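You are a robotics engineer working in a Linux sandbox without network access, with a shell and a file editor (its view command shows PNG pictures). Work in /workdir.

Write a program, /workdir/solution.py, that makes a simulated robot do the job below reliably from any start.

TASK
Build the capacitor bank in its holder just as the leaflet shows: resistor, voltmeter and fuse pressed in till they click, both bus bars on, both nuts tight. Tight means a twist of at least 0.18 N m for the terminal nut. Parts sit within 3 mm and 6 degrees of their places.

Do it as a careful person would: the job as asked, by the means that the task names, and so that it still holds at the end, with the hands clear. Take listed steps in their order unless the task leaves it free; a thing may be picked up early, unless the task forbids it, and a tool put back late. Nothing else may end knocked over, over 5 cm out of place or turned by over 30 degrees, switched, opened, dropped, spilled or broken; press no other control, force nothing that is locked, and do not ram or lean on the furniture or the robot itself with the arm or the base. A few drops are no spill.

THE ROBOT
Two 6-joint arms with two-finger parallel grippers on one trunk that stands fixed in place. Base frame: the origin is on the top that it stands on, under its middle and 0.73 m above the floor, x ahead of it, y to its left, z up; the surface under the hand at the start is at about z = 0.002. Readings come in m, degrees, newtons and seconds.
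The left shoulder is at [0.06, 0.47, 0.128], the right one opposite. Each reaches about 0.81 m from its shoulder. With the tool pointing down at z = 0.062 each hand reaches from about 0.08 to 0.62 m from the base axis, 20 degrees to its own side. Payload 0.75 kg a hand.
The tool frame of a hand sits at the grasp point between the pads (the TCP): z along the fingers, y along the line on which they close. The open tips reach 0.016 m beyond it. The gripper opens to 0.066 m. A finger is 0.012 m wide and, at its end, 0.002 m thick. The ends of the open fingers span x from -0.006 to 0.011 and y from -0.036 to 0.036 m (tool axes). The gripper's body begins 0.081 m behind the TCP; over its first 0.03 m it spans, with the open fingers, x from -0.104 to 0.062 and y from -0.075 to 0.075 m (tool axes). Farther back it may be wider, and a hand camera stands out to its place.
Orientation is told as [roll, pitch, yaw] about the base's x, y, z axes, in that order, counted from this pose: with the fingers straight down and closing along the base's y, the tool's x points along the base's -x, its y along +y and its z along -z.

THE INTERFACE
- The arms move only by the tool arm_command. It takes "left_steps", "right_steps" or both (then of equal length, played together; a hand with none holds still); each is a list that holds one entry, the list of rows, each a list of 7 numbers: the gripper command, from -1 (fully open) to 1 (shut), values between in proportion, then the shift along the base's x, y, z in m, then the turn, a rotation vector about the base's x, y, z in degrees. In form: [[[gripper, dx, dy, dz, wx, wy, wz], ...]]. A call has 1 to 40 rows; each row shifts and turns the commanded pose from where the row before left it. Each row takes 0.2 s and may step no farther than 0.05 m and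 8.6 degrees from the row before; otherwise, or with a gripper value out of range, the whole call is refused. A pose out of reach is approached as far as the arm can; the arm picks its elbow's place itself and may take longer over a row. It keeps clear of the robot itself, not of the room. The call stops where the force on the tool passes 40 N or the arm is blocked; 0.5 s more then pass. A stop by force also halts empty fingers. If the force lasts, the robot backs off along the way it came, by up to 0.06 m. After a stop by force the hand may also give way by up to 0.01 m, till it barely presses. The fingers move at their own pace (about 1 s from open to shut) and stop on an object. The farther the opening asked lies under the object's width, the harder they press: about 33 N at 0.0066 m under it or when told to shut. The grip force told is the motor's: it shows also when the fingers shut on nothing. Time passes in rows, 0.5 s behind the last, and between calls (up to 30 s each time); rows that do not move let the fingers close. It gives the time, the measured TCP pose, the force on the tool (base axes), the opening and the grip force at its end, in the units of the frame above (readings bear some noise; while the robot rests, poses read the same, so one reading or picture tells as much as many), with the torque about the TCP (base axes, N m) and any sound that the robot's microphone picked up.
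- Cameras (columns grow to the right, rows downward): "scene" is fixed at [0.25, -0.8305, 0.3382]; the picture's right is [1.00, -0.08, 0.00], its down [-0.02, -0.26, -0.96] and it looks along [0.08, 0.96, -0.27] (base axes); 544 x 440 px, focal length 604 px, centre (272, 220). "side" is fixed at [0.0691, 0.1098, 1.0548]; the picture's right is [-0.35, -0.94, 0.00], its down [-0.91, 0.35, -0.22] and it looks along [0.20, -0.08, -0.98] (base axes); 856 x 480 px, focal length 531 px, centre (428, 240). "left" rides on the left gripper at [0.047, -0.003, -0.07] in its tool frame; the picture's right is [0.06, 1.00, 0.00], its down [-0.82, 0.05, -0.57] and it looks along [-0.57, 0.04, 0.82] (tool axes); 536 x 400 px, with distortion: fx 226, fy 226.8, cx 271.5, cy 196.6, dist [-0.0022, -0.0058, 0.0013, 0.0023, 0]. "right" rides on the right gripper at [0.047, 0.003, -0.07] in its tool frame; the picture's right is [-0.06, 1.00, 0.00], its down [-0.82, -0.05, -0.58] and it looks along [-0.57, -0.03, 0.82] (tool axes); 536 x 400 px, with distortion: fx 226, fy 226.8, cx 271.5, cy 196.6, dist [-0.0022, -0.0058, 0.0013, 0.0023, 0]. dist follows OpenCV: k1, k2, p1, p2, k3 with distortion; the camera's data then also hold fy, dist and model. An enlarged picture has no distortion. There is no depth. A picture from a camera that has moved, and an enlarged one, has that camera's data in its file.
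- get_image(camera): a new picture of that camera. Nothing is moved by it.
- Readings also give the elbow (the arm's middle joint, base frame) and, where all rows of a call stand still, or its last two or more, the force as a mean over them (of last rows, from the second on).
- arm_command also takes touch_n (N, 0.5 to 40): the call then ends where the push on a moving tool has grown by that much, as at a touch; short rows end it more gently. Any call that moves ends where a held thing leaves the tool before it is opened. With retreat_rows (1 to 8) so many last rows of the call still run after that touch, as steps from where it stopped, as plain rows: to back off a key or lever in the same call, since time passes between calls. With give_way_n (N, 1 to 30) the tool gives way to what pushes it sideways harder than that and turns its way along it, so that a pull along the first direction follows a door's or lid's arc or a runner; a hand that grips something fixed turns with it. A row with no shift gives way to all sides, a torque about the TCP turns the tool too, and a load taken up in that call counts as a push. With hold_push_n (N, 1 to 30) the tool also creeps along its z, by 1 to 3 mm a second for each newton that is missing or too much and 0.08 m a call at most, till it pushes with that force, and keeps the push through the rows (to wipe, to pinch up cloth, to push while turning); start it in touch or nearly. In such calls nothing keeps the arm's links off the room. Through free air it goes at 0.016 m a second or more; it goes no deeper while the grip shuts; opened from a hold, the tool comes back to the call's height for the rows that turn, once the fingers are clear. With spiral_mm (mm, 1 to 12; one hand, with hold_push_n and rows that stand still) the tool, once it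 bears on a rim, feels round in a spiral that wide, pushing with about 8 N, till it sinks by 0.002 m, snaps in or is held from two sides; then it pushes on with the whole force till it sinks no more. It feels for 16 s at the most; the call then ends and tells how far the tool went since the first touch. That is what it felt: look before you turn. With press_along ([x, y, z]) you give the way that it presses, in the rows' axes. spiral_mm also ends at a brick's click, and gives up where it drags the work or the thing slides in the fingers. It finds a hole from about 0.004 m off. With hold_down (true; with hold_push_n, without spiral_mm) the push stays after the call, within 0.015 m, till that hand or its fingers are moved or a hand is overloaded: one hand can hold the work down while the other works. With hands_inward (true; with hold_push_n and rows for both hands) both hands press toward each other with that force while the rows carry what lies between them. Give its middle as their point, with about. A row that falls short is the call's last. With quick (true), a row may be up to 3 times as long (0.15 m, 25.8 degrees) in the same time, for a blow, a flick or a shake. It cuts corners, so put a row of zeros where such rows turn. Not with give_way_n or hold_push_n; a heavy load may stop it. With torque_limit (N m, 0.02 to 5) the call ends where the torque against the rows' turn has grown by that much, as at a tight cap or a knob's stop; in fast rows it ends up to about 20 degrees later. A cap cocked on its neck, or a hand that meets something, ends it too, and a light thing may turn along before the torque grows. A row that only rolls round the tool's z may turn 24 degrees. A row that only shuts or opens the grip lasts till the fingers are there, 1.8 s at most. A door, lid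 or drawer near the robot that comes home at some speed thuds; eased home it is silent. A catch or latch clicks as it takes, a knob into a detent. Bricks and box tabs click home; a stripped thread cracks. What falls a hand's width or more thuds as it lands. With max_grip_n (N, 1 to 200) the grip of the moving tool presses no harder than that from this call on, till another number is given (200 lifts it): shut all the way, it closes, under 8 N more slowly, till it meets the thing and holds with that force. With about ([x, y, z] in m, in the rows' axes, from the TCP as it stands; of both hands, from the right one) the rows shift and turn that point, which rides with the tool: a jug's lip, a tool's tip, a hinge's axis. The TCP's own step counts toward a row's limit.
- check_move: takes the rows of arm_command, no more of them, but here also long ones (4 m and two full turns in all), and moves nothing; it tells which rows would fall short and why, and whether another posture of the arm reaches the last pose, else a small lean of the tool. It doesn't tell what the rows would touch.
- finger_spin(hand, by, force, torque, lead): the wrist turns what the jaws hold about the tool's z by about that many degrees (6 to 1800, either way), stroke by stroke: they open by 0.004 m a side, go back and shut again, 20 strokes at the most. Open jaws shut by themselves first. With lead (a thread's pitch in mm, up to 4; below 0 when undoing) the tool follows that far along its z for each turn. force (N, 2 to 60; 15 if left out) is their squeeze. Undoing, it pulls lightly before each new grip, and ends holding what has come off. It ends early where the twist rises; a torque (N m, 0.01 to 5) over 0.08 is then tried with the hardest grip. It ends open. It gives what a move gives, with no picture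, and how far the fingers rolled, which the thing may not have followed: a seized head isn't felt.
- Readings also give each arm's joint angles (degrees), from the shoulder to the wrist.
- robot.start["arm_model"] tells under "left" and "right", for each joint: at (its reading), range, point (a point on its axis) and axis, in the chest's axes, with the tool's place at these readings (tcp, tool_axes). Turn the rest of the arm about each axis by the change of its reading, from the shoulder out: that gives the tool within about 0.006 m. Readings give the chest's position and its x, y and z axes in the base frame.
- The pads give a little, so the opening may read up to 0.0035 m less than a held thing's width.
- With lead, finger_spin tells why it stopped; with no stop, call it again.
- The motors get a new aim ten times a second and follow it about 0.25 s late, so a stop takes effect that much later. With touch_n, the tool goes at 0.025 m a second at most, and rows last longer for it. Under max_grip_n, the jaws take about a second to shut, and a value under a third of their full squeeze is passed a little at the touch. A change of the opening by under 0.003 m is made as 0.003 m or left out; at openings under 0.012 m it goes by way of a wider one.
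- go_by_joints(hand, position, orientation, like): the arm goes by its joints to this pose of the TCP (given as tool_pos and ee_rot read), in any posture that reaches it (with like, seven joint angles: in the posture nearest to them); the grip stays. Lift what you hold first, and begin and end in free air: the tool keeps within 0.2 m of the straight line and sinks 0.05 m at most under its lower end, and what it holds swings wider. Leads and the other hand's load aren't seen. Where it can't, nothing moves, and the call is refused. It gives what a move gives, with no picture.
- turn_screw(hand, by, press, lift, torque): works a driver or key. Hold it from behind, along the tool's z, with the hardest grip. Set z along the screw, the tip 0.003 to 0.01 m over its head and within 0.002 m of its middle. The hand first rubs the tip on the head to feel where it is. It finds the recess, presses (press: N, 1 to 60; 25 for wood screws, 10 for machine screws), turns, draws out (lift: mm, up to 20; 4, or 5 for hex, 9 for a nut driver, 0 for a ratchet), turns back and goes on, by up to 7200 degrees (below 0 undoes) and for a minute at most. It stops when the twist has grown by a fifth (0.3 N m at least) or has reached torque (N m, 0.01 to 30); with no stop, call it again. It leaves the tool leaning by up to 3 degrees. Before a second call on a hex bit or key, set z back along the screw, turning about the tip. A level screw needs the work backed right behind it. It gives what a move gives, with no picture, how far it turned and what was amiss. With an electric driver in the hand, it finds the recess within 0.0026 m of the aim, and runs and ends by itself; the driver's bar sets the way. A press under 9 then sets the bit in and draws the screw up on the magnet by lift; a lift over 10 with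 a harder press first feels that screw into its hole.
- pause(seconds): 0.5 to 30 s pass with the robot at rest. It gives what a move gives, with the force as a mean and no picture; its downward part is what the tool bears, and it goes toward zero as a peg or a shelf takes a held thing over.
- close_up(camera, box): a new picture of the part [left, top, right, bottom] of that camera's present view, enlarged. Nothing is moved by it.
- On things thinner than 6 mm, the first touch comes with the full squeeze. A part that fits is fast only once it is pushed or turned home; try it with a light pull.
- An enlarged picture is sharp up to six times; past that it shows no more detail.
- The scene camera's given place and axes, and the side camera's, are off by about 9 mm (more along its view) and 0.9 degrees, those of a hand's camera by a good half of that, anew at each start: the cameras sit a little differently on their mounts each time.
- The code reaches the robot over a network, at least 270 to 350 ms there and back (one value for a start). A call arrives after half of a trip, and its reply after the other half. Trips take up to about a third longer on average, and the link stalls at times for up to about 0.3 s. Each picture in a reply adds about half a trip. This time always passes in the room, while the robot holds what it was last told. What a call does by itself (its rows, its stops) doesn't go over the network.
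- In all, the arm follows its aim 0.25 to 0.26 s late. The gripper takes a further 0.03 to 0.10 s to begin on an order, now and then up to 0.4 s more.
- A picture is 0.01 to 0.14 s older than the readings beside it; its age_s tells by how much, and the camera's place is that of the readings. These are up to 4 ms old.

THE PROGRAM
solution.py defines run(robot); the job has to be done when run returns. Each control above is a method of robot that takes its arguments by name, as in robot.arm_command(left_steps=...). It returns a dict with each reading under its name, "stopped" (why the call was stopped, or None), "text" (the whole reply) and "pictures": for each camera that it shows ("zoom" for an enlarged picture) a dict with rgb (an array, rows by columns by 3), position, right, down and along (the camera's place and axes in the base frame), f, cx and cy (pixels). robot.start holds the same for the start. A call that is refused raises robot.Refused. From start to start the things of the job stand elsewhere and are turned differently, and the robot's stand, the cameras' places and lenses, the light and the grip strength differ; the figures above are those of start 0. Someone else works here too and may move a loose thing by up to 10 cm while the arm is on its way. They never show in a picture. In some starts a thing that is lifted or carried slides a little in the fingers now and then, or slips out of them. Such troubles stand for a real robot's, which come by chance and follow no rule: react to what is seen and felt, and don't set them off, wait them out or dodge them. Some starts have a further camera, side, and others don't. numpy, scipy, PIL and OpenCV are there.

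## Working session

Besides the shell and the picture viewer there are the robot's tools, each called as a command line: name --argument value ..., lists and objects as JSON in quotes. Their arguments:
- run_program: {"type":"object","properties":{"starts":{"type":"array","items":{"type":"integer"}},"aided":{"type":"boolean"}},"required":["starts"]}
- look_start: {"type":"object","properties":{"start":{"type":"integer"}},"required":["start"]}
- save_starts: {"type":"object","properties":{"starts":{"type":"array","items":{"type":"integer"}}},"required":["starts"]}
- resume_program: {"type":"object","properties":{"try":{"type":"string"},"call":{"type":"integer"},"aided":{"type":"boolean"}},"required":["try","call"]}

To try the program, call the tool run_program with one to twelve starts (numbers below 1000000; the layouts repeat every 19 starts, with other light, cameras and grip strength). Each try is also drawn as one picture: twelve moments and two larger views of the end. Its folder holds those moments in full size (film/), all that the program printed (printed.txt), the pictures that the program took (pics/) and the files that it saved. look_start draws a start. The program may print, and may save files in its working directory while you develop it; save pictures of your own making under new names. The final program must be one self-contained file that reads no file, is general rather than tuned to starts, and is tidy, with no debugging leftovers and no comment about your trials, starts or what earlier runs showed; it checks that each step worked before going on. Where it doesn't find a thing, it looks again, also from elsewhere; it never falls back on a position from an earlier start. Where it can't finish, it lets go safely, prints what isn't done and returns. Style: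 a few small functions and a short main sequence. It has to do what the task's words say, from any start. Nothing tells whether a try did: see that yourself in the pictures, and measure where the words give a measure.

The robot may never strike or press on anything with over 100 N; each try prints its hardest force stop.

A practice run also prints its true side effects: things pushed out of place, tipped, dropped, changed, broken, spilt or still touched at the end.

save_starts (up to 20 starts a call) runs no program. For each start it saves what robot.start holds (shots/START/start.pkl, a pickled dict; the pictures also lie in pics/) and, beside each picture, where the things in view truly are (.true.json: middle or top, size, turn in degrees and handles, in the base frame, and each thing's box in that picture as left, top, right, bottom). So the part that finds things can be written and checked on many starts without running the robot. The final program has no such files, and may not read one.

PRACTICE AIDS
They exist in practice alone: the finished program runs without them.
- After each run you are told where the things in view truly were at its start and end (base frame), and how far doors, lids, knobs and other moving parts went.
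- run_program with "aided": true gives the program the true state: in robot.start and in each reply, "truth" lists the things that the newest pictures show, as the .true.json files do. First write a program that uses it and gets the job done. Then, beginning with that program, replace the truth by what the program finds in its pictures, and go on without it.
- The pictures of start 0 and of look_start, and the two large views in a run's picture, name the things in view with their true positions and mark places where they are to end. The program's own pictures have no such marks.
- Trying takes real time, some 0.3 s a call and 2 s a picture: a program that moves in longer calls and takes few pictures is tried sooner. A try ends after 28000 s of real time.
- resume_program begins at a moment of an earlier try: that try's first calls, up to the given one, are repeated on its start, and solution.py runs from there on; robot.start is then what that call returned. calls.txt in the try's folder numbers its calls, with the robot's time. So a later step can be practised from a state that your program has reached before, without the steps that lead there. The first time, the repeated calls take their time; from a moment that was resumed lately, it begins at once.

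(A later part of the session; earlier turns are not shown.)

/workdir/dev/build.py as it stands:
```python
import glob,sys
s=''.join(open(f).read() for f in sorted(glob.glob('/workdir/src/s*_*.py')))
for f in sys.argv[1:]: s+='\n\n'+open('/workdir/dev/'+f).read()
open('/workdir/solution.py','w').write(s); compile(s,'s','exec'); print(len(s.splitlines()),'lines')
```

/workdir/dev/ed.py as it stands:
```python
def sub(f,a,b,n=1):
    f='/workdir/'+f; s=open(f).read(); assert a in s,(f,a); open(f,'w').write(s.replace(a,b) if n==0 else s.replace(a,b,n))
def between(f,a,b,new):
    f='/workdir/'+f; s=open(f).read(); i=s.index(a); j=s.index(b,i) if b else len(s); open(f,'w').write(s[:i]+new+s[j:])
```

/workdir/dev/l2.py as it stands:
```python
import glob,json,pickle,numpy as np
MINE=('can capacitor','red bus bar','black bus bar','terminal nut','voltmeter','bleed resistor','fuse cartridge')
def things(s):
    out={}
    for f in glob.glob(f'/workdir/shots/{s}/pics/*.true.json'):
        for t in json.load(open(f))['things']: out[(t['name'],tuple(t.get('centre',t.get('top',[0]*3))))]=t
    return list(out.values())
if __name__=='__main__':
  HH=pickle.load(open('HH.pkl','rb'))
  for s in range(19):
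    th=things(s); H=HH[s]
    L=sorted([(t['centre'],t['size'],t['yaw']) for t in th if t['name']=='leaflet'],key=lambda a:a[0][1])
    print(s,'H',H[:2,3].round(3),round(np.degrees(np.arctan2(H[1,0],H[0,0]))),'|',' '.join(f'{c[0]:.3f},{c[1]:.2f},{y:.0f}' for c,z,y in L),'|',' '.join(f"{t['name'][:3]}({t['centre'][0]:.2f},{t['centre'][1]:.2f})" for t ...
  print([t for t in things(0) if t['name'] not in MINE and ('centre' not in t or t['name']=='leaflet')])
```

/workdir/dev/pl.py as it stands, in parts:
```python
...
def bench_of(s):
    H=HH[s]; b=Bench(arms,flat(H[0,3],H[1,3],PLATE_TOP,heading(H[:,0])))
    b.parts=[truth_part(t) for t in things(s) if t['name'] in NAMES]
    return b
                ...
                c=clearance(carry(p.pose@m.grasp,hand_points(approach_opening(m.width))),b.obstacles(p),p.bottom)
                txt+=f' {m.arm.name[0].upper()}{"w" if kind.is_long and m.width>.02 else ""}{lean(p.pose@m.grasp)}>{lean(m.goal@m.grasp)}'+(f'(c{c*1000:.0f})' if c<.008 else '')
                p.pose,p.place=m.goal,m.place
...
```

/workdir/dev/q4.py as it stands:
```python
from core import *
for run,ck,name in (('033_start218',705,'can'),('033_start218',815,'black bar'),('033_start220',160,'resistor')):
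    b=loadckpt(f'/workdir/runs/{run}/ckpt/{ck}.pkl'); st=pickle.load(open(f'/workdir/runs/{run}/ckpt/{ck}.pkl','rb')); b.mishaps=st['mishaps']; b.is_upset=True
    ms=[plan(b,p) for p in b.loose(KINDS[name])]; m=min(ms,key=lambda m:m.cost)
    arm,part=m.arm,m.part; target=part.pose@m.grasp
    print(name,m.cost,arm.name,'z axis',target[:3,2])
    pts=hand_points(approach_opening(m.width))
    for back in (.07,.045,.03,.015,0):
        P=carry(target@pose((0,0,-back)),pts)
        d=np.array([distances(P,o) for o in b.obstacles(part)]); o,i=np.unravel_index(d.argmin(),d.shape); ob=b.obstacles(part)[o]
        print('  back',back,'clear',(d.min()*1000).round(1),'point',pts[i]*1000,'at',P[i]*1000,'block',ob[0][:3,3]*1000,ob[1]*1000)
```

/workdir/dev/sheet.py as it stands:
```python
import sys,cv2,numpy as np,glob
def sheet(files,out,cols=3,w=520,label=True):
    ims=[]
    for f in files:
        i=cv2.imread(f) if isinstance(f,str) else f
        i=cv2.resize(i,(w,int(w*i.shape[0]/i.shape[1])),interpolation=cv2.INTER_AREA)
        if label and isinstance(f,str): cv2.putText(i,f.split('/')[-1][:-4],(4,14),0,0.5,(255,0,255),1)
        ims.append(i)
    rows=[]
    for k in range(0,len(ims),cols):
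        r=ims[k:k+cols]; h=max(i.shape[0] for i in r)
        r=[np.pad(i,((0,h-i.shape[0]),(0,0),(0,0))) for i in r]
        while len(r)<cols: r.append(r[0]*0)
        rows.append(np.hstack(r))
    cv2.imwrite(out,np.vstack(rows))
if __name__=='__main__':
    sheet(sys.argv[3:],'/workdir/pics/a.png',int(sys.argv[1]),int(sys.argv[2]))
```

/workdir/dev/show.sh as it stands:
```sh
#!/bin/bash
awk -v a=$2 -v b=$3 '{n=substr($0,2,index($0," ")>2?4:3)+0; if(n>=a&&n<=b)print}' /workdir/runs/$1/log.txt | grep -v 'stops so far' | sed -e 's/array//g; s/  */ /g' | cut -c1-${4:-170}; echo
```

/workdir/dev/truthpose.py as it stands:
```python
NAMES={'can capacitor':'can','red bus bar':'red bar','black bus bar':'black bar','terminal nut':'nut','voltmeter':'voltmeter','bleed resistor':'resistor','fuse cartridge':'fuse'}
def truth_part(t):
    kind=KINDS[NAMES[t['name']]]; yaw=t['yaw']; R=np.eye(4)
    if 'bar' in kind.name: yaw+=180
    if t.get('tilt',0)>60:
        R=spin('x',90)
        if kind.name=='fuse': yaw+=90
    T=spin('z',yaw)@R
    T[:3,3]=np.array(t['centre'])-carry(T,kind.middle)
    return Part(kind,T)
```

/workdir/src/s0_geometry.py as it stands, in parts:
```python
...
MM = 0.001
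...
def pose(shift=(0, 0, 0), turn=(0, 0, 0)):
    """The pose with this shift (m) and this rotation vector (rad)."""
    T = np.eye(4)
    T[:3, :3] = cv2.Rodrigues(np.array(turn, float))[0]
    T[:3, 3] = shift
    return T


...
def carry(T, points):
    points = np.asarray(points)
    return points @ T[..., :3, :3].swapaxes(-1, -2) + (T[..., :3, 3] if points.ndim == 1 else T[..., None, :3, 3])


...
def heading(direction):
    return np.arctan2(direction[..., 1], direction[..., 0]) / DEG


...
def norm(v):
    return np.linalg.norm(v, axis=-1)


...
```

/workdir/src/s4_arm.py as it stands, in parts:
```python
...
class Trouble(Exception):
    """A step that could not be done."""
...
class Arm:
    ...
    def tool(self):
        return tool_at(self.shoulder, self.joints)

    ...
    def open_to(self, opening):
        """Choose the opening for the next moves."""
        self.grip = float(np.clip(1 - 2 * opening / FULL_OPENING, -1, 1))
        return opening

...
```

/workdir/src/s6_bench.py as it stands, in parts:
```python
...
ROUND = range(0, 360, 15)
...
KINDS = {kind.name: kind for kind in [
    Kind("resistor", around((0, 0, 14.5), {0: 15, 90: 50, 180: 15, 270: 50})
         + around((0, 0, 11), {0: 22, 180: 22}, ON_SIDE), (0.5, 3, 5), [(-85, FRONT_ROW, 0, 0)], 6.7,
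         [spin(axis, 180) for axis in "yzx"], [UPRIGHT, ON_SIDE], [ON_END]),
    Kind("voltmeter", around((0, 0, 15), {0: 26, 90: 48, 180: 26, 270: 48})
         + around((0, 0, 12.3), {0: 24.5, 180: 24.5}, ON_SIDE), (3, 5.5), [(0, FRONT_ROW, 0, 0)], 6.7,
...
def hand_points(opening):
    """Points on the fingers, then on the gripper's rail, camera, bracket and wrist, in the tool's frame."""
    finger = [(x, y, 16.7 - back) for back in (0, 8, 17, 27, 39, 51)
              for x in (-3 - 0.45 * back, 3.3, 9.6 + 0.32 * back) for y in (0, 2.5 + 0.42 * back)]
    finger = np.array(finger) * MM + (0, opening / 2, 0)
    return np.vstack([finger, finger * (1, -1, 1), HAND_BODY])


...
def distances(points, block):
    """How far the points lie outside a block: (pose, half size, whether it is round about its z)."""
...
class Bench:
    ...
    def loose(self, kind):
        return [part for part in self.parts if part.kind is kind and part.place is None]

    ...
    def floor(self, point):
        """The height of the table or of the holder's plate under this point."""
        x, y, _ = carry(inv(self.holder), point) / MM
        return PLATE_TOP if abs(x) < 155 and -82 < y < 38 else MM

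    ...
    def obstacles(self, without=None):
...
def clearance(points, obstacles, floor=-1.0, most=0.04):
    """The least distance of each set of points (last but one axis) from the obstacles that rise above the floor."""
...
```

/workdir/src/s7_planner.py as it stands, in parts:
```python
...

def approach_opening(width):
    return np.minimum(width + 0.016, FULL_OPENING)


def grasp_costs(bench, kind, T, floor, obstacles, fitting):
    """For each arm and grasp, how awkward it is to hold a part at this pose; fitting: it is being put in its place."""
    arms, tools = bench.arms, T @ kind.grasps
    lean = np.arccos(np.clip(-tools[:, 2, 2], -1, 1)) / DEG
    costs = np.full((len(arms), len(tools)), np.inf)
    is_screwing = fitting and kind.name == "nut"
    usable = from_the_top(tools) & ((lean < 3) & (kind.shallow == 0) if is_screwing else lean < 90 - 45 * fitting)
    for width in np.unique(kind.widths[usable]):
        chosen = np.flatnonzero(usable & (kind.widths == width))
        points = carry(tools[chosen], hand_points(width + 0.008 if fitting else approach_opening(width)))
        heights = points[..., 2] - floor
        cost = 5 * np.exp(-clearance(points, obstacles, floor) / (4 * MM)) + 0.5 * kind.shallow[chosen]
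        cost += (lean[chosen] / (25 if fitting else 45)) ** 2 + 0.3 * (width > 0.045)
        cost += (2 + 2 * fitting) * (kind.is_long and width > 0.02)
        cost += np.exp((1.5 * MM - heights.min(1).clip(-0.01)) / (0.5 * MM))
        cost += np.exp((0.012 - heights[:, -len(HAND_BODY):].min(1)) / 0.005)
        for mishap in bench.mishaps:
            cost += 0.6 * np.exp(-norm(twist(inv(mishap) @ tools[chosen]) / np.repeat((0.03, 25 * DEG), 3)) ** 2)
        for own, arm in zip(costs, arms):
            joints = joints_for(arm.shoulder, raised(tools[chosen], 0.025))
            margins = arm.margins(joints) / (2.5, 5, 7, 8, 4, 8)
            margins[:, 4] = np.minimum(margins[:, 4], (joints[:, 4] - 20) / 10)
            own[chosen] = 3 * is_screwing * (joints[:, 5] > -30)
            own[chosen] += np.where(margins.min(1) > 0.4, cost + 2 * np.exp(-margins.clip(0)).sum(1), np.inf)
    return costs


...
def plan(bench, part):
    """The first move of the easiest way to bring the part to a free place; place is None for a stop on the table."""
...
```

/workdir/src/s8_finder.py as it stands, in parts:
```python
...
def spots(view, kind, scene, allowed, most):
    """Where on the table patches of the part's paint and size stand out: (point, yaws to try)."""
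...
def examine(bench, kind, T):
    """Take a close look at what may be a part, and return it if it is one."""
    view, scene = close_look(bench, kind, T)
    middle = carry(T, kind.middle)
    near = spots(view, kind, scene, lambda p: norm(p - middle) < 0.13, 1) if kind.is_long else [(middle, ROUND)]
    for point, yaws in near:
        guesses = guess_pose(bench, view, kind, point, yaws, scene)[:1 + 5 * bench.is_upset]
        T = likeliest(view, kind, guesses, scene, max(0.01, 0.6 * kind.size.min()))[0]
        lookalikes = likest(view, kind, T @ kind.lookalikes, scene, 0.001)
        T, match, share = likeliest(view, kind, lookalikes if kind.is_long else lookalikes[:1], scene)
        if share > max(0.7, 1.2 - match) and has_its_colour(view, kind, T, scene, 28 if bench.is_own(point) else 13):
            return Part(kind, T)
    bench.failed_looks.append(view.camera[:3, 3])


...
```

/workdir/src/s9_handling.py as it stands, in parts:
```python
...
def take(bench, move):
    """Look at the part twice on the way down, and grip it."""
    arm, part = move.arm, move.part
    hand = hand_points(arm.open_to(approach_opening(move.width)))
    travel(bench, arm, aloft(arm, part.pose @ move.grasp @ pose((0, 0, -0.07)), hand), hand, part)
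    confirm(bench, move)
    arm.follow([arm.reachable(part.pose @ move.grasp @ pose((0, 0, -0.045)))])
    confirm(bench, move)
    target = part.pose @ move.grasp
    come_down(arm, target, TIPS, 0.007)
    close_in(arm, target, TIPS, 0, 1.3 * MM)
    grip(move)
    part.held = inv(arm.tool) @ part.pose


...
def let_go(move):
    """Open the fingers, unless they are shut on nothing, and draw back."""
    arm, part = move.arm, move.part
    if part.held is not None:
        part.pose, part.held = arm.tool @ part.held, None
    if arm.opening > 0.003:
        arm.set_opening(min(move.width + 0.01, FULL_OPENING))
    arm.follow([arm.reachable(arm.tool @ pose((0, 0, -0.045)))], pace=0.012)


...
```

```bash
cd /workdir/dev && python3 - <<'E'
from ed import *
sub('src/s7_planner.py','''        points = carry(tools[chosen], hand_points(width + 0.008 if fitting else approach_opening(width)))
''','''        hand = hand_points(width + 0.008 if fitting else approach_opening(width))
        points = carry(tools[chosen], np.vstack([carry(DRAWN_BACK, hand), hand]))
''')
sub('src/s7_planner.py','''def approach_opening(width):''','''DRAWN_BACK = pose((0, 0, -0.045))


def approach_opening(width):''')
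sub('src/s9_handling.py','part.pose @ move.grasp @ pose((0, 0, -0.045))','part.pose @ move.grasp @ DRAWN_BACK')
sub('src/s9_handling.py','arm.tool @ pose((0, 0, -0.045))','arm.tool @ DRAWN_BACK')
sub('src/s8_finder.py','''    middle = carry(T, kind.middle)
    near = spots(view, kind, scene, lambda p: norm(p - middle) < 0.13, 1) if kind.is_long else [(middle, ROUND)]
''','''    middle, turns = carry(T, kind.middle), heading(T[:, 0]) + np.array(ROUND)
    near = spots(view, kind, scene, lambda p: norm(p - middle) < 0.13, 1) if kind.is_long else [(middle, turns)]
''')
sub('dev/pl.py','''+(f'(c{c*1000:.0f})' if c<.008 else '')''','''+(f'(c{c*1000:.0f})' if c<.008 else '')+(f'(b{cb*1000:.0f})' if (cb:=min(clearance(carry(X@m.grasp@pose((0,0,-z)),hand_points(m.width+.01)),b.obstacles(p),.002) for X in (p.pose,m.goal) for z in (.045,.03)))<.012 else '')''')
E
(OMP_NUM_THREADS=1 python3 pl.py 0 1 2 3 4 5 6 7 8 9 > /tmp/plB0.txt & OMP_NUM_THREADS=1 python3 pl.py 10 11 12 13 14 15 16 17 18 > /tmp/plB1.txt; wait); cat /tmp/plB0.txt /tmp/plB1.txt
```

```text
Still running in the background as job /tmp/bash_jobs.1000/8b8894d47940 (pid 14829).
```

```bash
cat /tmp/bash_jobs.1000/8b8894d47940/rc 2>/dev/null; pgrep -af pl.py; cat /tmp/plB0.txt /tmp/plB1.txt; cd /workdir; diff -r bak/src_2030 src
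```

```text
0 6.2s res 10.4: L30>30 R-40>50(c8) L0>0 | vol 0.6: R0>0 | fus 10.1: R20>20 R50>-40 R0>0 | can 0.1: L0>0 | can 0.4: L10>10 | can 1.3: L20>20 | can 2.0: L-10>-10 R0>0 | bla 3.7: R20>20 L0>0 | red 0.3: R0>0 | nut 0.2: R0>0 | nut 2.1: R-10>-10 L0>0
1 6.6s res 9.2: L10>10 L-40>50(c7)(b2) L0>0 | vol 0.9: R0>0 | fus 11.1: L-20>-20(c5)(b3) L-40>50 R0>0 | can 0.1: L0>0 | can 0.4: R-10>-10 | can 1.9: L10>10 R0>0 | can 2.1: L10>10 | bla 0.9: L0>0 | red 7.1: Rw30>30 R0>0 | nut 0.2: R0>0 | nut 2.0: R-10>-10 L0>0
2 5.8s res 9.3: L10>10 R50>-40 L0>0 | vol 0.4: R0>0 | fus 6.5: R-40>50 R0>0 | can 0.1: L0>0 | can 0.2: L0>0 | can 0.8: L10>10 | can 2.9: L-30>-30 R0>0 | bla 0.3: L0>0 | red 1.2: R0>0 | nut 0.3: R0>0 | nut 2.2: R10>10 L0>0
3 9.6s res 9.1: R-10>-10 R-40>50 L0>0 | vol 0.4: R0>0 | fus 8.9: R0>0 R-40>50 R0>0 | can 0.2: L0>0 | can 0.3: R10>10 | can 0.6: L10>10 | can 3.2: L-30>-30 R0>0 | bla 1.7: L0>0 | red 0.3: R0>0 | nut 1.3: R0>0 | nut 3.2: R-30>-30 L0>0
4 8.4s res 9.1: R20>20 L50>-40 R0>0 | vol 0.9: R0>0 | fus 9.5: R10>10 L-40>50(b10) R0>0 | can 0.1: R0>0 | can 1.5: L20>20 | can 2.1: L-10>-10 R0>0 | can 2.1: L-10>-10 R0>0 | bla 2.7: R-20>-20 | red 0.8: R0>0 | nut 0.2: R0>0 | nut 2.9: R10>10 L0>0
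10 5.7s res 9.1: R10>10 R-40>50 L0>0 | vol 1.1: R10>10 | fus 8.3: R0>0 R-40>50 R0>0 | can 0.1: L0>0 | can 0.1: L0>0 | can 0.8: L-10>-10 | can 3.5: L-20>-20 L10>10 | bla 2.7: L-20>-20 | red 1.5: L10>10 | nut 0.2: R0>0 | nut 0.2: L0>0
11 6.7s res 9.4: R50>-40(c7) R10>10 | vol 0.3: R0>0 | fus 9.0: R-30>60(c7)(b6) R0>0 | can 0.1: L0>0 | can 0.4: L10>10 | can 1.8: L-20>-20 | can 2.9: L-30>-30 R0>0 | bla 0.8: L0>0 | red 5.5: L40>40 | nut 1.1: R0>0 | nut 2.4: R-10>-10 L0>0
12 3.2s res 10.3: R0>0 R-40>50 L0>0 | vol 0.7: L0>0 | fus 6.5: R-40>50 R0>0 | can 0.1: L0>0 | can 0.1: L0>0 | can 0.2: L0>0 | can 1.8: L10>10 | bla 1.9: L-10>-10 | red 1.3: R-10>-10 | nut 0.2: R0>0 | nut 0.4: L0>0
13 5.3s res 7.6: R-40>50(c6) L0>0 | vol 3.9: R-20>-20 L0>0 | fus 7.7: R-30>60 R0>0 | can 0.1: L0>0 | can 0.1: L0>0 | can 0.3: L0>0 | can 1.4: L10>10 | bla 1.0: L0>0 | red 1.8: R10>10(c7) | nut 0.2: R0>0 | nut 2.5: L-20>-20 L0>0
14 7.0s res 11.9: L-20>-20 L50>-40 L0>0 | vol 2.6: R-10>-10 | fus 10.2: R-30>-30 R-40>50 R0>0 | can 0.1: L0>0 | can 0.2: L0>0 | can 0.3: L0>0 | can 3.6: L-30>-30 R0>0 | bla 0.5: L0>0 | red 1.4: R10>10 | nut 0.2: R0>0 | nut 2.5: R10>10 L0>0
15 6.6s res 6.8: R-40>50 L0>0 | vol 1.3: L10>10 | fus 8.0: L-30>60 R-10>-10 | can 0.1: R0>0 | can 0.3: L10>10 | can 1.4: L-10>-10 | can 2.4: L-10>-10(b12) R0>0 | bla 3.7: L-20>-20 L10>10 | red 1.3: R-10>-10 | nut 0.2: R0>0 | nut 2.9: R-20>-20 L0>0
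16 4.9s res 9.5: L-20>-20 L-40>50 L0>0 | vol 3.6: R20>20(c6) L0>0 | fus 7.3: R50>-40(c7) R0>0 | can 0.1: L0>0 | can 0.4: L-10>-10 | can 1.4: L-10>-10 | can 3.0: L-30>-30 R0>0 | bla 0.4: L0>0 | red 8.8: Rw30>30 R-10>-10 | nut 0.2: R0>0 | nut 2.0: R-10>-10 L0>0
diff -r bak/src_2030/s7_planner.py src/s7_planner.py
4a5,7
> DRAWN_BACK = pose((0, 0, -0.045))
> 
> 
18c21,22
<         points = carry(tools[chosen], hand_points(width + 0.008 if fitting else approach_opening(width)))
---
>         hand = hand_points(width + 0.008 if fitting else approach_opening(width))
>         points = carry(tools[chosen], np.vstack([carry(DRAWN_BACK, hand), hand]))
diff -r bak/src_2030/s8_finder.py src/s8_finder.py
167,168c167,168
<     middle = carry(T, kind.middle)
<     near = spots(view, kind, scene, lambda p: norm(p - middle) < 0.13, 1) if kind.is_long else [(middle, ROUND)]
---
>     middle, turns = carry(T, kind.middle), heading(T[:, 0]) + np.array(ROUND)
>     near = spots(view, kind, scene, lambda p: norm(p - middle) < 0.13, 1) if kind.is_long else [(middle, turns)]
diff -r bak/src_2030/s9_handling.py src/s9_handling.py
101c101
<     arm.follow([arm.reachable(part.pose @ move.grasp @ pose((0, 0, -0.045)))])
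---
>     arm.follow([arm.reachable(part.pose @ move.grasp @ DRAWN_BACK)])
150c150
<     arm.follow([arm.reachable(arm.tool @ pose((0, 0, -0.045)))], pace=0.012)
---
>     arm.follow([arm.reachable(arm.tool @ DRAWN_BACK)], pace=0.012)
```

```bash
pkill -f pl.py; cd /workdir/dev && python3 - <<'E'
from ed import *
between('src/s6_bench.py','def clearance(',None,'''def clearance(points, obstacles, floor=-1.0, most=0.04):
    """The least distance of each set of points (last but one axis) from the obstacles that rise above the floor."""
    cloud = points.reshape(-1, 3).T.copy()
    least, low, high = np.full(cloud.shape[1], most), cloud.min(1) - most, cloud.max(1) + most
    for block in obstacles:
        middle, extent = block[0][:3, 3], np.abs(block[0][:3, :3]) @ block[1]
        if middle[2] + extent[2] > floor + MM and np.all((middle + extent > low) & (middle - extent < high)):
            near = np.flatnonzero(cloud[2] < middle[2] + extent[2] + most)
            near = near[np.all(np.abs(cloud[:, near] - middle[:, None]) < extent[:, None] + most, axis=0)]
            least[near] = np.minimum(least[near], distances(cloud[:, near].T, block))
    return least.reshape(points.shape[:-1]).min(-1)
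''')
E
cat > q5.py <<'E'
from pl import *
import cProfile,pstats
b=bench_of(1); p=b.loose(KINDS['resistor'])[0]
t=time.time(); m=plan(b,p); print(time.time()-t,m.cost); p.pose=m.goal
m=plan(b,p); print(m.cost)
for nm,X in (('take',p.pose),('goal',m.goal)):
  pts=hand_points(m.width+.01)
  for back in (.07,.045,.03,.015,0):
    P=carry(X@m.grasp@pose((0,0,-back)),pts); obs=[o for o in b.obstacles(p)]
    d=np.array([distances(P,o) for o in obs]); o,i=np.unravel_index(d.argmin(),d.shape); ob=obs[o]
    print(nm,' back',back,'clear',(d.min()*1000).round(1),'point',pts[i]*1000,'at',P[i]*1000,'block',ob[0][:3,3]*1000,ob[1]*1000)
p=b.loose(KINDS['fuse'])[0]
pr=cProfile.Profile(); pr.enable(); m=plan(b,p); pr.disable(); print(m.cost); pstats.Stats(pr).sort_stats('tottime').print_stats(10)
E
OMP_NUM_THREADS=1 timeout 400 python3 q5.py 2>&1 | cut -c1-190
```

```text
5.743657112121582 9.222811843285466
6.839828529237473
take  back 0.07 clear 18.6 point [-25.95 -53.92 -34.3 ] at [357.35 121.04  82.11] block [372.11  98.53  41.65] [10.5  10.5  31.65]
take  back 0.045 clear 8.6 point [-24. -75. -68.] at [374.72 108.42  90.02] block [372.11  98.53  79.15] [3.2  3.2  5.85]
take  back 0.03 clear 2.3 point [-24. -75. -68.] at [367.67 101.84  78.53] block [372.11  98.53  79.15] [3.2  3.2  5.85]
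take  back 0.015 clear 1.4 point [-24. -75. -68.] at [360.62  95.27  67.04] block [372.11  98.53  41.65] [10.5  10.5  31.65]
take  back 0 clear 7.0 point [-15.15 -43.84 -10.3 ] at [300.23  81.56  17.04] block [360.81 -36.53   7.5 ] [155.    60.05   2.5 ]
goal  back 0.07 clear 47.8 point [ 9.6 32.5 16.7] at [301.79 133.36  55.35] block [360.81 -36.53   7.5 ] [155.    60.05   2.5 ]
goal  back 0.045 clear 30.3 point [ 9.6 32.5 16.7] at [292.22 116.78  39.28] block [360.81 -36.53   7.5 ] [155.    60.05   2.5 ]
goal  back 0.03 clear 23.8 point [12.16 35.86  8.7 ] at [293.27 111.88  32.82] block [360.81 -36.53   7.5 ] [155.    60.05   2.5 ]
goal  back 0.015 clear 17.5 point [15.04 39.64 -0.3 ] at [295.17 107.61  26.75] block [360.81 -36.53   7.5 ] [155.    60.05   2.5 ]
goal  back 0 clear 11.3 point [ 18.24  43.84 -10.3 ] at [297.92 103.98  21.09] block [360.81 -36.53   7.5 ] [155.    60.05   2.5 ]
10.934086317014176
         513019 function calls in 16.048 seconds

   Ordered by: internal time
   List reduced from 155 to 10 due to restriction <10>

   ncalls  tottime  percall  cumtime  percall filename:lineno(function)
      313    8.579    0.027   15.468    0.049 /workdir/src/s6_bench.py:201(clearance)
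    49204    5.559    0.000    5.559    0.000 {method 'reduce' of 'numpy.ufunc' objects}
     8369    0.471    0.000    0.471    0.000 {method 'nonzero' of 'numpy.ndarray' objects}
     8718    0.412    0.000    0.416    0.000 /workdir/src/s0_geometry.py:55(carry)
     8200    0.255    0.000    1.366    0.000 /workdir/src/s6_bench.py:119(distances)
      169    0.106    0.001   15.869    0.094 /workdir/src/s7_planner.py:12(grasp_costs)
      313    0.089    0.000    0.089    0.000 {method 'copy' of 'numpy.ndarray' objects}
     8201    0.072    0.000    0.090    0.000 /workdir/src/s0_geometry.py:48(inv)
```

```bash
cd /workdir/dev && python3 - <<'E'
from ed import *
sub('src/s6_bench.py','''            near = np.flatnonzero(cloud[2] < middle[2] + extent[2] + most)
            near = near[np.all(np.abs(cloud[:, near] - middle[:, None]) < extent[:, None] + most, axis=0)]
''','''            near = np.flatnonzero(cloud[2] < middle[2] + extent[2] + most)
            for axis in (1, 0):
                near = near[np.abs(cloud[axis][near] - middle[axis]) < extent[axis] + most]
''')
sub('src/s7_planner.py','np.vstack([carry(DRAWN_BACK, hand), hand])','np.vstack([hand + share * DRAWN_BACK[:3, 3] for share in (1, 0.5, 0)])')
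E
OMP_NUM_THREADS=1 timeout 400 python3 q5.py 2>&1 | cut -c1-190
```

```text
2.3860878944396973 9.431341332954984
7.14799001463258
take  back 0.07 clear 44.3 point [-15.15  43.84 -10.3 ] at [226.36 188.98  70.66] block [214.44 216.95  17.5 ] [14.  6. 12.]
take  back 0.045 clear 32.0 point [-20.55  48.88 -22.3 ] at [220.31 186.41  57.23] block [214.44 216.95  17.5 ] [14.  6. 12.]
take  back 0.03 clear 23.4 point [ -3.  -32.5  16.7] at [284.05 116.57  27.15] block [360.81 -36.53   7.5 ] [155.    60.05   2.5 ]
take  back 0.015 clear 15.8 point [-10.65 -39.64  -0.3 ] at [292.97 121.32  23.76] block [360.81 -36.53   7.5 ] [155.    60.05   2.5 ]
take  back 0 clear 7.9 point [-15.15 -43.84 -10.3 ] at [297.05 120.31  17.04] block [360.81 -36.53   7.5 ] [155.    60.05   2.5 ]
goal  back 0.07 clear 47.8 point [ 9.6 32.5 16.7] at [301.79 133.36  55.35] block [360.81 -36.53   7.5 ] [155.    60.05   2.5 ]
goal  back 0.045 clear 30.3 point [ 9.6 32.5 16.7] at [292.22 116.78  39.28] block [360.81 -36.53   7.5 ] [155.    60.05   2.5 ]
goal  back 0.03 clear 23.8 point [12.16 35.86  8.7 ] at [293.27 111.88  32.82] block [360.81 -36.53   7.5 ] [155.    60.05   2.5 ]
goal  back 0.015 clear 17.5 point [15.04 39.64 -0.3 ] at [295.17 107.61  26.75] block [360.81 -36.53   7.5 ] [155.    60.05   2.5 ]
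goal  back 0 clear 11.3 point [ 18.24  43.84 -10.3 ] at [297.92 103.98  21.09] block [360.81 -36.53   7.5 ] [155.    60.05   2.5 ]
10.934086317014176
         471517 function calls in 5.331 seconds

   Ordered by: internal time
   List reduced from 155 to 10 due to restriction <10>

   ncalls  tottime  percall  cumtime  percall filename:lineno(function)
      313    2.226    0.007    4.746    0.015 /workdir/src/s6_bench.py:201(clearance)
    40983    1.090    0.000    1.090    0.000 {method 'reduce' of 'numpy.ufunc' objects}
     8360    0.664    0.000    0.664    0.000 {method 'nonzero' of 'numpy.ndarray' objects}
     8540    0.481    0.000    0.485    0.000 /workdir/src/s0_geometry.py:55(carry)
     8191    0.282    0.000    1.626    0.000 /workdir/src/s6_bench.py:119(distances)
      313    0.084    0.000    0.084    0.000 {method 'copy' of 'numpy.ndarray' objects}
      169    0.073    0.000    5.175    0.031 /workdir/src/s7_planner.py:12(grasp_costs)
     8192    0.042    0.000    0.050    0.000 /workdir/src/s0_geometry.py:48(inv)
        1    0.040    0.040    5.331    5.331 /workdir/src/s7_planner.py:58(plan)
```

```bash
cd /workdir/dev && OMP_NUM_THREADS=1 timeout 200 python3 q4.py | cut -c1-120; (OMP_NUM_THREADS=1 nohup python3 pl.py 0 1 2 3 4 5 6 7 8 9 > /tmp/plB0.txt 2>&1 & OMP_NUM_THREADS=1 nohup python3 pl.py 10 11 12 13 14 15 16 17 18 > /tmp/plB1.txt 2>&1 &) ; sleep 480; cat /tmp/plB0.txt /tmp/plB1.txt
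```

```text
can 4.090013033429985 left z axis [-0.69  0.3  -0.66]
  back 0.07 clear 19.4 point [ 63.  10. -76.] at [328.95 108.86  77.67] block [355.54  96.29  41.65] [10.5  10.5  31.65]
  back 0.045 clear 28.7 point [  52.    0. -110.] at [331.77 117.81  92.3 ] block [355.54  96.29  41.65] [10.5  10.5  31
  back 0.03 clear 25.5 point [  52.    0. -144.] at [344.79 112.16 104.93] block [355.54  96.29  79.15] [3.2  3.2  5.85]
  back 0.015 clear 25.6 point [ 25.92 -51.92 -34.3 ] at [261.59 203.06  43.76] block [291.19 207.67  16.18] [14.  6. 12.
  back 0 clear 24.7 point [ 55.  10. -64.] at [267.71 134.92  29.1 ] block [281.61 182.38   2.77] [119.    7.5   1.5]
black bar 20.086402604028475 left z axis [-0.03 -0.03 -1.  ]
  back 0.07 clear 30.3 point [ -6.6  -27.86   8.7 ] at [325.8  118.07  88.32] block [355.54  96.29  41.65] [10.5  10.5  
  back 0.045 clear 20.1 point [-15.15 -35.84 -10.3 ] at [329.24 106.76  82.58] block [355.54  96.29  41.65] [10.5  10.5 
  back 0.03 clear 15.3 point [-20.55 -40.88 -22.3 ] at [331.44  99.64  79.74] block [355.54  96.29  41.65] [10.5  10.5  
  back 0.015 clear 9.9 point [-25.95 -22.   -34.3 ] at [345.21 113.43  75.89] block [355.54  96.29  41.65] [10.5  10.5  
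  back 0 clear 4.4 point [ -3.  -24.5  16.7] at [322.01 120.26  10.29] block [345.17 -38.84   7.5 ] [155.    60.05   2.5
resistor 7.537449528932656 right z axis [-0.75  0.18 -0.64]
  back 0.07 clear 21.1 point [  52.    0. -110.] at [ 360.26 -182.57   94.77] block [ 381.8  -178.63   79.15] [3.2  3.2 
  back 0.045 clear 20.0 point [  52.    0. -144.] at [ 366.98 -184.24  100.52] block [ 381.8  -178.63   79.15] [3.2  3.2
  back 0.03 clear 16.7 point [ 18.24  33.   -10.3 ] at [ 227.19 -183.79   31.26] block [ 242.75 -172.     11.99] [8.7  8
  back 0.015 clear 13.7 point [ 22.08  33.   -22.3 ] at [ 227.34 -183.81   26.39] block [ 242.75 -172.     11.99] [8.7  
  back 0 clear 9.8 point [ 63. -10. -76.] at [ 291.88 -155.31   19.82] block [350.73 -43.43   7.5 ] [155.    60.05   2.5
0 1.0s res 10.4: L30>30 R-40>50(c8) L0>0 | vol 0.6: R0>0 | fus 10.1: R20>20 R50>-40 R0>0 | can 0.1: L0>0 | can 0.4: L10>10 | can 1.3: L20>20 | can 2.0: L-10>-10 R0>0 | bla 3.7: R20>20 L0>0 | red 0.3: R0>0 | nut 0.2: R0>0 | nut 2.1: R-10>-10 L0>0
1 1.0s res 9.4: L0>0 L-40>50(c7) L0>0 | vol 0.9: R0>0 | fus 11.1: L-20>-20(c5)(b3) L-40>50 R0>0 | can 0.1: L0>0 | can 0.4: R-10>-10 | can 1.9: L10>10 R0>0 | can 2.1: L10>10 | bla 0.9: L0>0 | red 7.2: Rw30>30 R0>0 | nut 0.2: R0>0 | nut 2.0: R-10>-10 L0>0
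2 1.0s res 9.3: L10>10 R50>-40 L0>0 | vol 0.4: R0>0 | fus 6.5: R-40>50 R0>0 | can 0.1: L0>0 | can 0.2: L0>0 | can 0.8: L10>10 | can 2.9: L-30>-30 R0>0 | bla 0.3: L0>0 | red 1.2: R0>0 | nut 0.3: R0>0 | nut 2.2: R10>10 L0>0
3 1.4s res 9.1: R-10>-10 R-40>50 L0>0 | vol 0.4: R0>0 | fus 8.9: R0>0 R-40>50 R0>0 | can 0.2: L0>0 | can 0.3: R10>10 | can 0.6: L10>10 | can 3.2: L-30>-30 R0>0 | bla 1.7: L0>0 | red 0.3: R0>0 | nut 1.3: R0>0 | nut 3.2: R-30>-30 L0>0
4 1.3s res 9.1: R20>20 L50>-40 R0>0 | vol 0.9: R0>0 | fus 9.5: R10>10 L-40>50(b10) R0>0 | can 0.1: R0>0 | can 1.5: L20>20 | can 2.1: L-10>-10 R0>0 | can 2.1: L-10>-10 R0>0 | bla 2.7: R-20>-20 | red 0.8: R0>0 | nut 0.2: R0>0 | nut 2.9: R10>10 L0>0
5 1.4s res 10.2: R10>10 R-40>50 L0>0 | vol 0.5: R0>0 | fus 8.7: L-30>60(b9) L-10>-10 | can 0.1: L0>0 | can 0.1: L0>0 | can 0.3: R0>0 | can 0.4: L0>0 | bla 1.6: L-20>-20 | red 1.5: R-10>-10 | nut 0.2: R0>0 | nut 2.3: L10>10 L0>0
6 1.3s res 9.0: R-10>-10 L50>-40 L0>0 | vol 0.3: R0>0 | fus 10.4: R-10>-10(c4)(b12) R50>-40 R0>0 | can 0.2: L0>0 | can 0.9: L-10>-10 | can 2.2: L-20>-20 | can 2.3: L-20>-20 R0>0 | bla 3.7: L-30>-30 L10>10 | red 2.5: R-20>-20 | nut 0.4: R0>0 | nut 2.6: R-20>-20 L0>0
7 1.1s res 9.8: R0>0 L-40>50(c5) L0>0 | vol 1.1: R10>10 | fus 10.9: L20>20 R-40>50 R0>0 | can 0.1: L0>0 | can 0.1: L0>0 | can 0.3: L0>0 | can 1.3: L-10>-10 | bla 1.6: L-10>-10 | red 3.3: R-10>-10 R-10>-10 | nut 0.2: R0>0 | nut 2.6: L10>10 L0>0
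8 0.9s res 7.1: L50>-40(c7) L0>0 | vol 1.9: R10>10 | fus 7.2: R-40>50 R0>0 | can 0.1: L0>0 | can 0.1: L0>0 | can 0.4: L0>0 | can 2.2: L10>10 | bla 2.8: L10>10 | red 7.1: Rw-20>-20 R10>10 | nut 0.2: R0>0 | nut 2.0: R10>10 L0>0
9 1.4s res 9.1: R10>10 R-40>50 L0>0 | vol 0.9: R0>0 | fus 9.6: R10>10 R-40>50 R0>0 | can 0.1: L0>0 | can 0.4: L10>10 | can 1.5: L-20>-20 | can 2.1: L-10>-10 R0>0 | bla 0.4: L0>0 | red 0.8: R0>0 | nut 0.9: R0>0 | nut 3.4: R10>10 L0>0
10 0.9s res 9.1: R10>10 R-40>50 L0>0 | vol 1.1: R10>10 | fus 8.3: R0>0 R-40>50 R0>0 | can 0.1: L0>0 | can 0.1: L0>0 | can 0.8: L-10>-10 | can 3.5: L-20>-20 L10>10 | bla 2.7: L-20>-20 | red 1.5: L10>10 | nut 0.2: R0>0 | nut 0.2: L0>0
11 1.0s res 9.4: R50>-40(c7) R10>10 | vol 0.3: R0>0 | fus 9.0: R-30>60(c7)(b6) R0>0 | can 0.1: L0>0 | can 0.4: L10>10 | can 1.8: L-20>-20 | can 2.9: L-30>-30 R0>0 | bla 0.8: L0>0 | red 5.5: L40>40 | nut 1.1: R0>0 | nut 2.4: R-10>-10 L0>0
12 0.5s res 10.3: R0>0 R-40>50 L0>0 | vol 0.7: L0>0 | fus 6.5: R-40>50 R0>0 | can 0.1: L0>0 | can 0.1: L0>0 | can 0.2: L0>0 | can 1.8: L10>10 | bla 1.9: L-10>-10 | red 1.3: R-10>-10 | nut 0.2: R0>0 | nut 0.4: L0>0
13 0.9s res 7.6: R-40>50(c6) L0>0 | vol 3.9: R-20>-20 L0>0 | fus 7.7: R-30>60 R0>0 | can 0.1: L0>0 | can 0.1: L0>0 | can 0.3: L0>0 | can 1.4: L10>10 | bla 1.0: L0>0 | red 1.8: R10>10(c7) | nut 0.2: R0>0 | nut 2.5: L-20>-20 L0>0
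14 1.1s res 11.9: L-20>-20 L50>-40 L0>0 | vol 2.6: R-10>-10 | fus 10.2: R-30>-30 R-40>50 R0>0 | can 0.1: L0>0 | can 0.2: L0>0 | can 0.3: L0>0 | can 3.6: L-30>-30 R0>0 | bla 0.5: L0>0 | red 1.4: R10>10 | nut 0.2: R0>0 | nut 2.5: R10>10 L0>0
15 1.1s res 6.8: R-40>50 L0>0 | vol 1.3: L10>10 | fus 8.0: L-30>60 R-10>-10 | can 0.1: R0>0 | can 0.3: L10>10 | can 1.4: L-10>-10 | can 2.4: L-10>-10(b12) R0>0 | bla 3.7: L-20>-20 L10>10 | red 1.3: R-10>-10 | nut 0.2: R0>0 | nut 2.9: R-20>-20 L0>0
16 0.9s res 9.5: L-20>-20 L-40>50 L0>0 | vol 3.6: R20>20(c6) L0>0 | fus 7.3: R50>-40(c7) R0>0 | can 0.1: L0>0 | can 0.4: L-10>-10 | can 1.4: L-10>-10 | can 3.0: L-30>-30 R0>0 | bla 0.4: L0>0 | red 8.8: Rw30>30 R-10>-10 | nut 0.2: R0>0 | nut 2.0: R-10>-10 L0>0
17 1.0s res 9.4: L-10>-10 L-40>50 L0>0 | vol 1.4: R-10>-10 | fus 10.3: R0>0 R-40>50 L0>0 | can 0.1: L0>0 | can 0.1: L0>0 | can 0.2: L0>0 | can 1.1: L10>10 | bla 0.4: L0>0 | red 1.4: R-10>-10 | nut 0.3: R0>0 | nut 2.1: R10>10 L0>0
18 0.9s res 10.8: R20>20 R50>-40(b9) L10>10 | vol 0.4: R0>0 | fus 6.3: R-40>50 R0>0 | can 0.2: L0>0 | can 0.7: L-10>-10 | can 2.5: L-20>-20 | can 3.0: L-30>-30 R0>0 | bla 1.0: L10>10 | red 1.2: R0>0 | nut 0.2: R0>0 | nut 2.1: R10>10 L0>0
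```

```bash
cd /workdir && cp -r src bak/src_2250 && ls runs/033_start214/fits | grep -E "^(27[5-9]|28[0-9]|29[0-9]|32[0-9])" | grep jpg | tr '\n' ' '; cd runs/033_start214/fits; python3 /workdir/dev/sheet.py 3 450 275_fuse.jpg 279_fuse.jpg 289_fuse.jpg 323_fuse.jpg; cd /workdir; dev/show.sh 033_start214 285 297 210
```

```text
275_fuse.jpg 275_fusex.jpg 275_fusexx.jpg 275_fusexxx.jpg 275_fusexxxx.jpg 275_fusexxxxx.jpg 275_fusexxxxxx.jpg 277_fuse.jpg 279_fuse.jpg 288_fuse.jpg 290_fuse.jpg 323_fuse.jpg [285 668.5] trim miss [-2.6 1.5 4. ] max 3.2 rot [-1.6 -1. 0.3] z 22.1 lag [13.5 -1.3 2.6] F [ -7.8 -17.2 18.3] short 3.4
[285 668.5] TROUBLE Trouble("something is in the hand's way") hand [374.3 30.7 38.6] opening 0.0295 truth (([374., 40., 19.]), [(27.0, 90)])
[285 668.5] CHECKPOINT fuse call 285
[285 668.5] MOVE fuse cost 23.0 left lean -1>0 width 18 from [370.7 41.2 20.1] to [227.7 104.3 10. ] place None
[288 698.6] fit look_at fuse share 0.98 moved [-1.2 0.4 -1.7 -0.6 0.4 0. ] at [361.6 56.4 20.7]
[290 700.8] fit look_at fuse share 0.95 moved [ 0.3 -0.2 -0.1 -0.2 0.1 0. ] at [361.9 56.7 20.5]
[293 705.3] trim miss [ 3.2 -0.7 3.2] max 3.3 rot [-0.3 -0.3 0.3] z 23.8 lag [-0.9 -1.8 10.9] F [-2.1 3.3 2.2] short 2.6
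[294 706.5] trim miss [ 3.1 -0.7 4.2] max 3.2 rot [-0.6 0.2 0.2] z 23.9 lag [-3.5 -1.2 7.3] F [ 7. -9.3 9.1] short 3.5
[295 707.8] trim miss [ 3.1 -0.8 4.1] max 3.2 rot [-1.3 0.4 0.1] z 23.9 lag [-6.1 -0.5 3.7] F [ 2.7 -2. 9.2] short 3.5
[296 709.0] trim miss [ 3. -0.8 4. ] max 3.2 rot [-1.5 0.3 -0. ] z 23.9 lag [-8.7 0.3 0.2] F [ 7.1 -9.7 13.9] short 3.3
[297 710.2] trim miss [ 2.9 -0.8 4.2] max 3.0 rot [-2.1 0.4 -0.1] z 23.9 lag [-11.1 1.1 -3.4] F [ 8.1 -9.8 15. ] short 3.5
[297 710.2] TROUBLE Trouble("something is in the hand's way") hand [376.1 34.9 41.1] opening 0.0343 truth (([374., 40., 19.]), [(27.0, 90)])
[297 710.2] CHECKPOINT fuse call 297
[297 710.2] MOVE fuse cost 25.2 right lean -40>50 width 18 from [369.3 42.5 20.6] to [ 245. -130. 1.] place None
[ WARN:0@0.015] global loadsave.cpp:275 findDecoder imread_('289_fuse.jpg'): can't open/read file: check file path/integrity
Traceback (most recent call last):
  File "/workdir/dev/sheet.py", line 17, in <module>
    sheet(sys.argv[3:],'/workdir/pics/a.png',int(sys.argv[1]),int(sys.argv[2]))
    ~~~~~^^^^^^^^^^^^^^^^^^^^^^^^^^^^^^^^^^^^^^^^^^^^^^^^^^^^^^^^^^^^^^^^^^^^^^
  File "/workdir/dev/sheet.py", line 6, in sheet
    i=cv2.resize(i,(w,int(w*i.shape[0]/i.shape[1])),interpolation=cv2.INTER_AREA)
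                            ^^^^^^^
AttributeError: 'NoneType' object has no attribute 'shape'
```

View /workdir/pics/a.png

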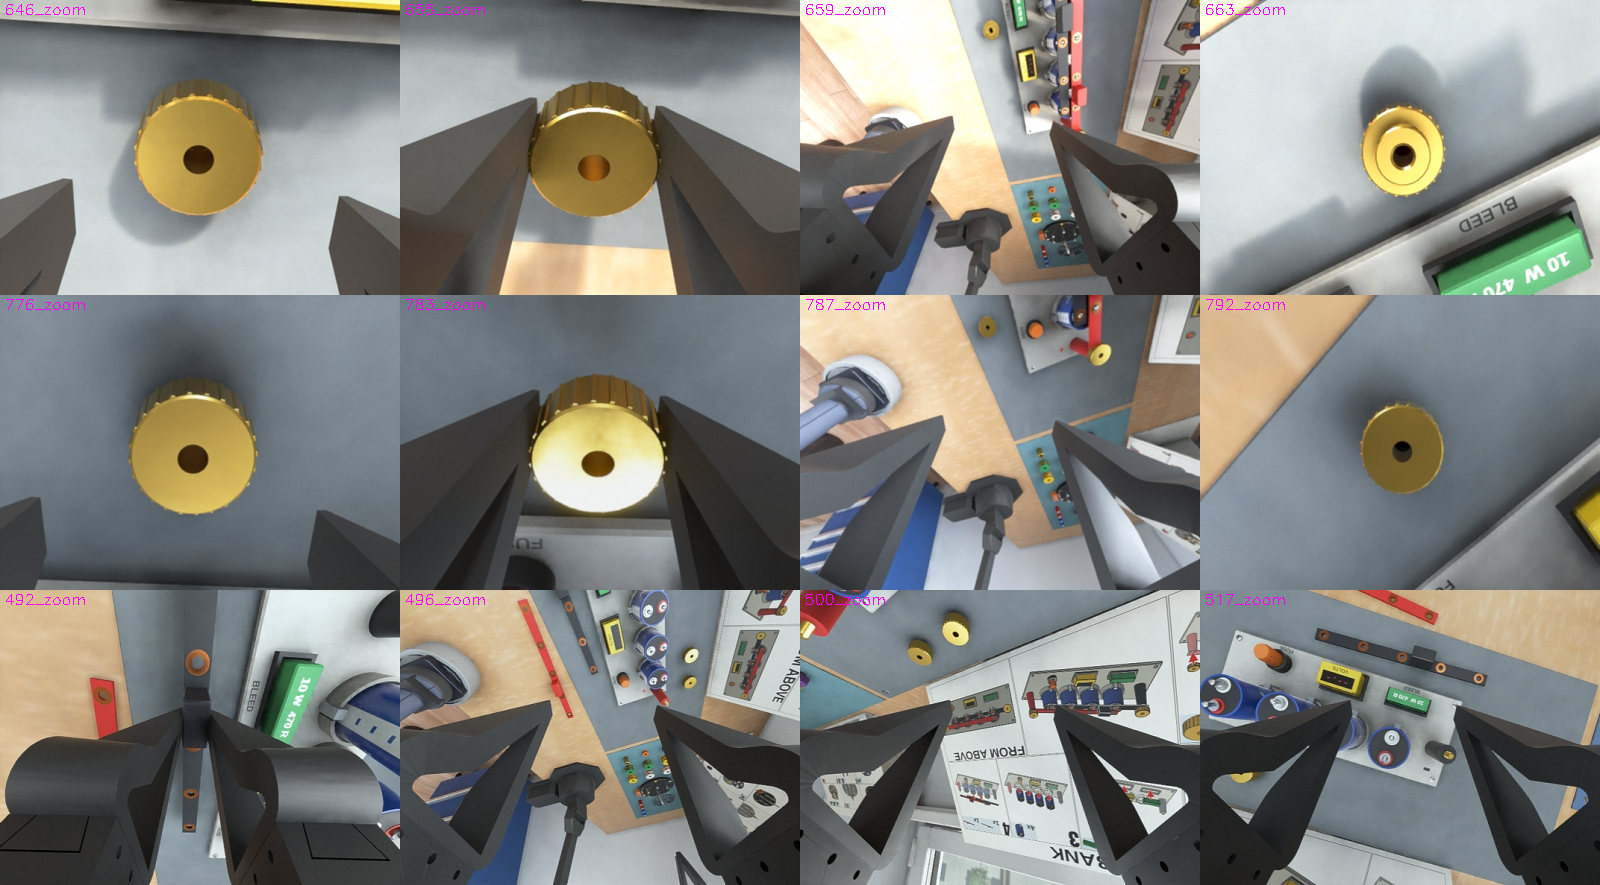

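```bash
cd /workdir/runs/033_start214/fits && python3 /workdir/dev/sheet.py 4 400 275_fuse.jpg 279_fuse.jpg 290_fuse.jpg 323_fuse.jpg && echo ok
```

```text
ok
```

View /workdir/pics/a.png

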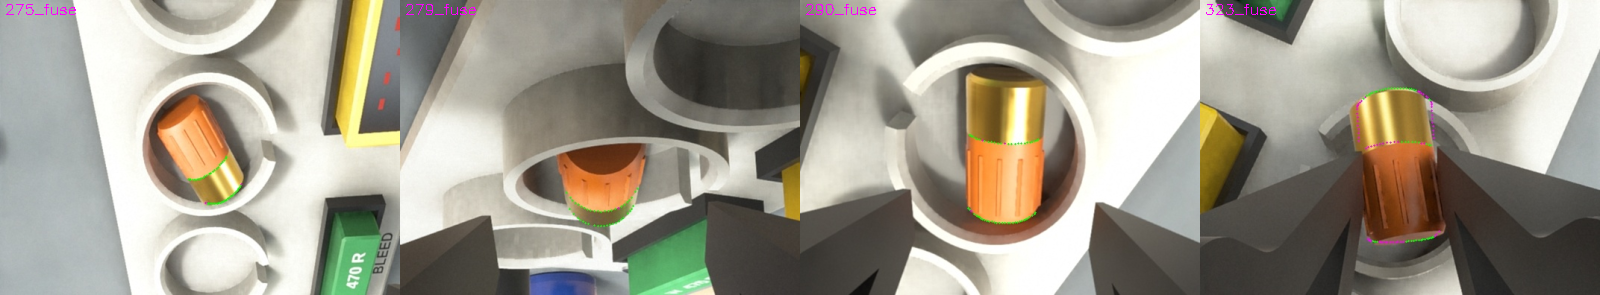

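```bash
cd /workdir/dev && python3 - <<'E'
from ed import *
sub('src/s9_handling.py','''    """Look at the part twice on the way down, and grip it."""
    arm, part = move.arm, move.part
    hand = hand_points(arm.open_to(approach_opening(move.width)))
''','''    """Look at the part twice on the way down, and grip it. Each mishap at this spot makes the fingers open less."""
    arm, part = move.arm, move.part
    mishaps = sum(norm(tool[:3, 3] - part.middle) < 0.04 for tool in bench.mishaps)
    hand = hand_points(arm.open_to(approach_opening(move.width) - 0.003 * min(mishaps, 3)))
''')
E
cat > upto.py <<'E'
_in2=install
def install(bench,kind):
    if list(KINDS).index(kind.name)>list(KINDS).index('fuse'): raise Trouble('the test ends here')
    _in2(bench,kind)
E
cd /workdir; echo /workdir/runs/033_start214/ckpt/275.pkl > dev/resume.txt; python3 dev/build.py truthpose.py harness.py t_full.py upto.py
```

```text
1821 lines
```

resume_program --try "033_start214" --call 275 --aided true

```text
start 214: the program ran to its end; ended at 917 s after 153 calls; force stops 0; side effects: none; picture: runs/034_start214/film.png
truly, at the start (base frame, m): can capacitor middle [0.222, -0.033, 0.037], turned 80.0 degrees; can capacitor middle [0.377, 0.302, 0.037], turned 18.0 degrees; can capacitor middle [0.308, 0.221, 0.037], turned 136.0 degrees; can capacitor middle [0.46, 0.307, 0.037], turned -47.0 degrees; red bus bar middle [0.119, -0.135, 0.015], turned 27.0 degrees; black bus bar middle [0.102, 0.116, 0.015], turned 10.0 degrees; terminal nut middle [0.472, 0.028, 0.011], turned -104.0 degrees; terminal nut middle [0.434, -0.308, 0.011], turned -134.0 degrees; voltmeter middle [0.276, -0.237, 0.014], turned 1.0 degrees; bleed resistor middle [0.459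, -0.033, 0.01], turned 147.0 degrees; fuse cartridge middle [0.445, 0.116, 0.011], turned 69.0 degrees; leaflet middle [0.616, -0.07, 0.133], turned -92.0 degrees; thrust collar middle [0.335, -0.37, 0.007], turned -90.0 degrees; brass spacer middle [0.265, -0.37, 0.015], turned -90.0 degrees; thumb nut middle [0.405, -0.37, 0.011], turned -90.0 degrees; green stator coil middle [0.335, -0.435, 0.013], turned -40.0 degrees
truly, at the end (base frame, m): can capacitor middle [0.215, -0.026, 0.037], turned 88.0 degrees; can capacitor middle [0.377, 0.302, 0.037], turned 18.0 degrees; can capacitor middle [0.308, 0.221, 0.037], turned 136.0 degrees; can capacitor middle [0.46, 0.307, 0.037], turned -47.0 degrees; red bus bar middle [0.119, -0.136, 0.015], turned 27.0 degrees; black bus bar middle [0.102, 0.116, 0.015], turned 10.0 degrees; terminal nut middle [0.472, 0.028, 0.011], turned -104.0 degrees; terminal nut middle [0.434, -0.308, 0.011], turned -134.0 degrees; voltmeter middle [0.314, 0.01, 0.022], turned -90.0 degrees; bleed resistor middle [0.314, 0.095, 0.021], turned -90.0 degrees; fuse cartridge middle [0.314, -0.075, 0.026], turned -49.0 degrees; clamp nut middle [0.306, 0.63, 0.074], turned -90.0 degrees; white stator coil middle [0.335, -0.505, 0.013], turned 160.0 degrees; green stator coil middle [0.335, -0.435, 0.013], turned -40.0 degrees; clamp bridge middle [0.26, 0.63, 0.072], turned -90.0 degrees; yellow stator coil middle [0.265, -0.505, 0.013], turned -90.0 degrees
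trying again: something is in the hand's way
trying again: something is in the hand's way
trying again: something is in the hand's way
GAVE UP the test ends here
```

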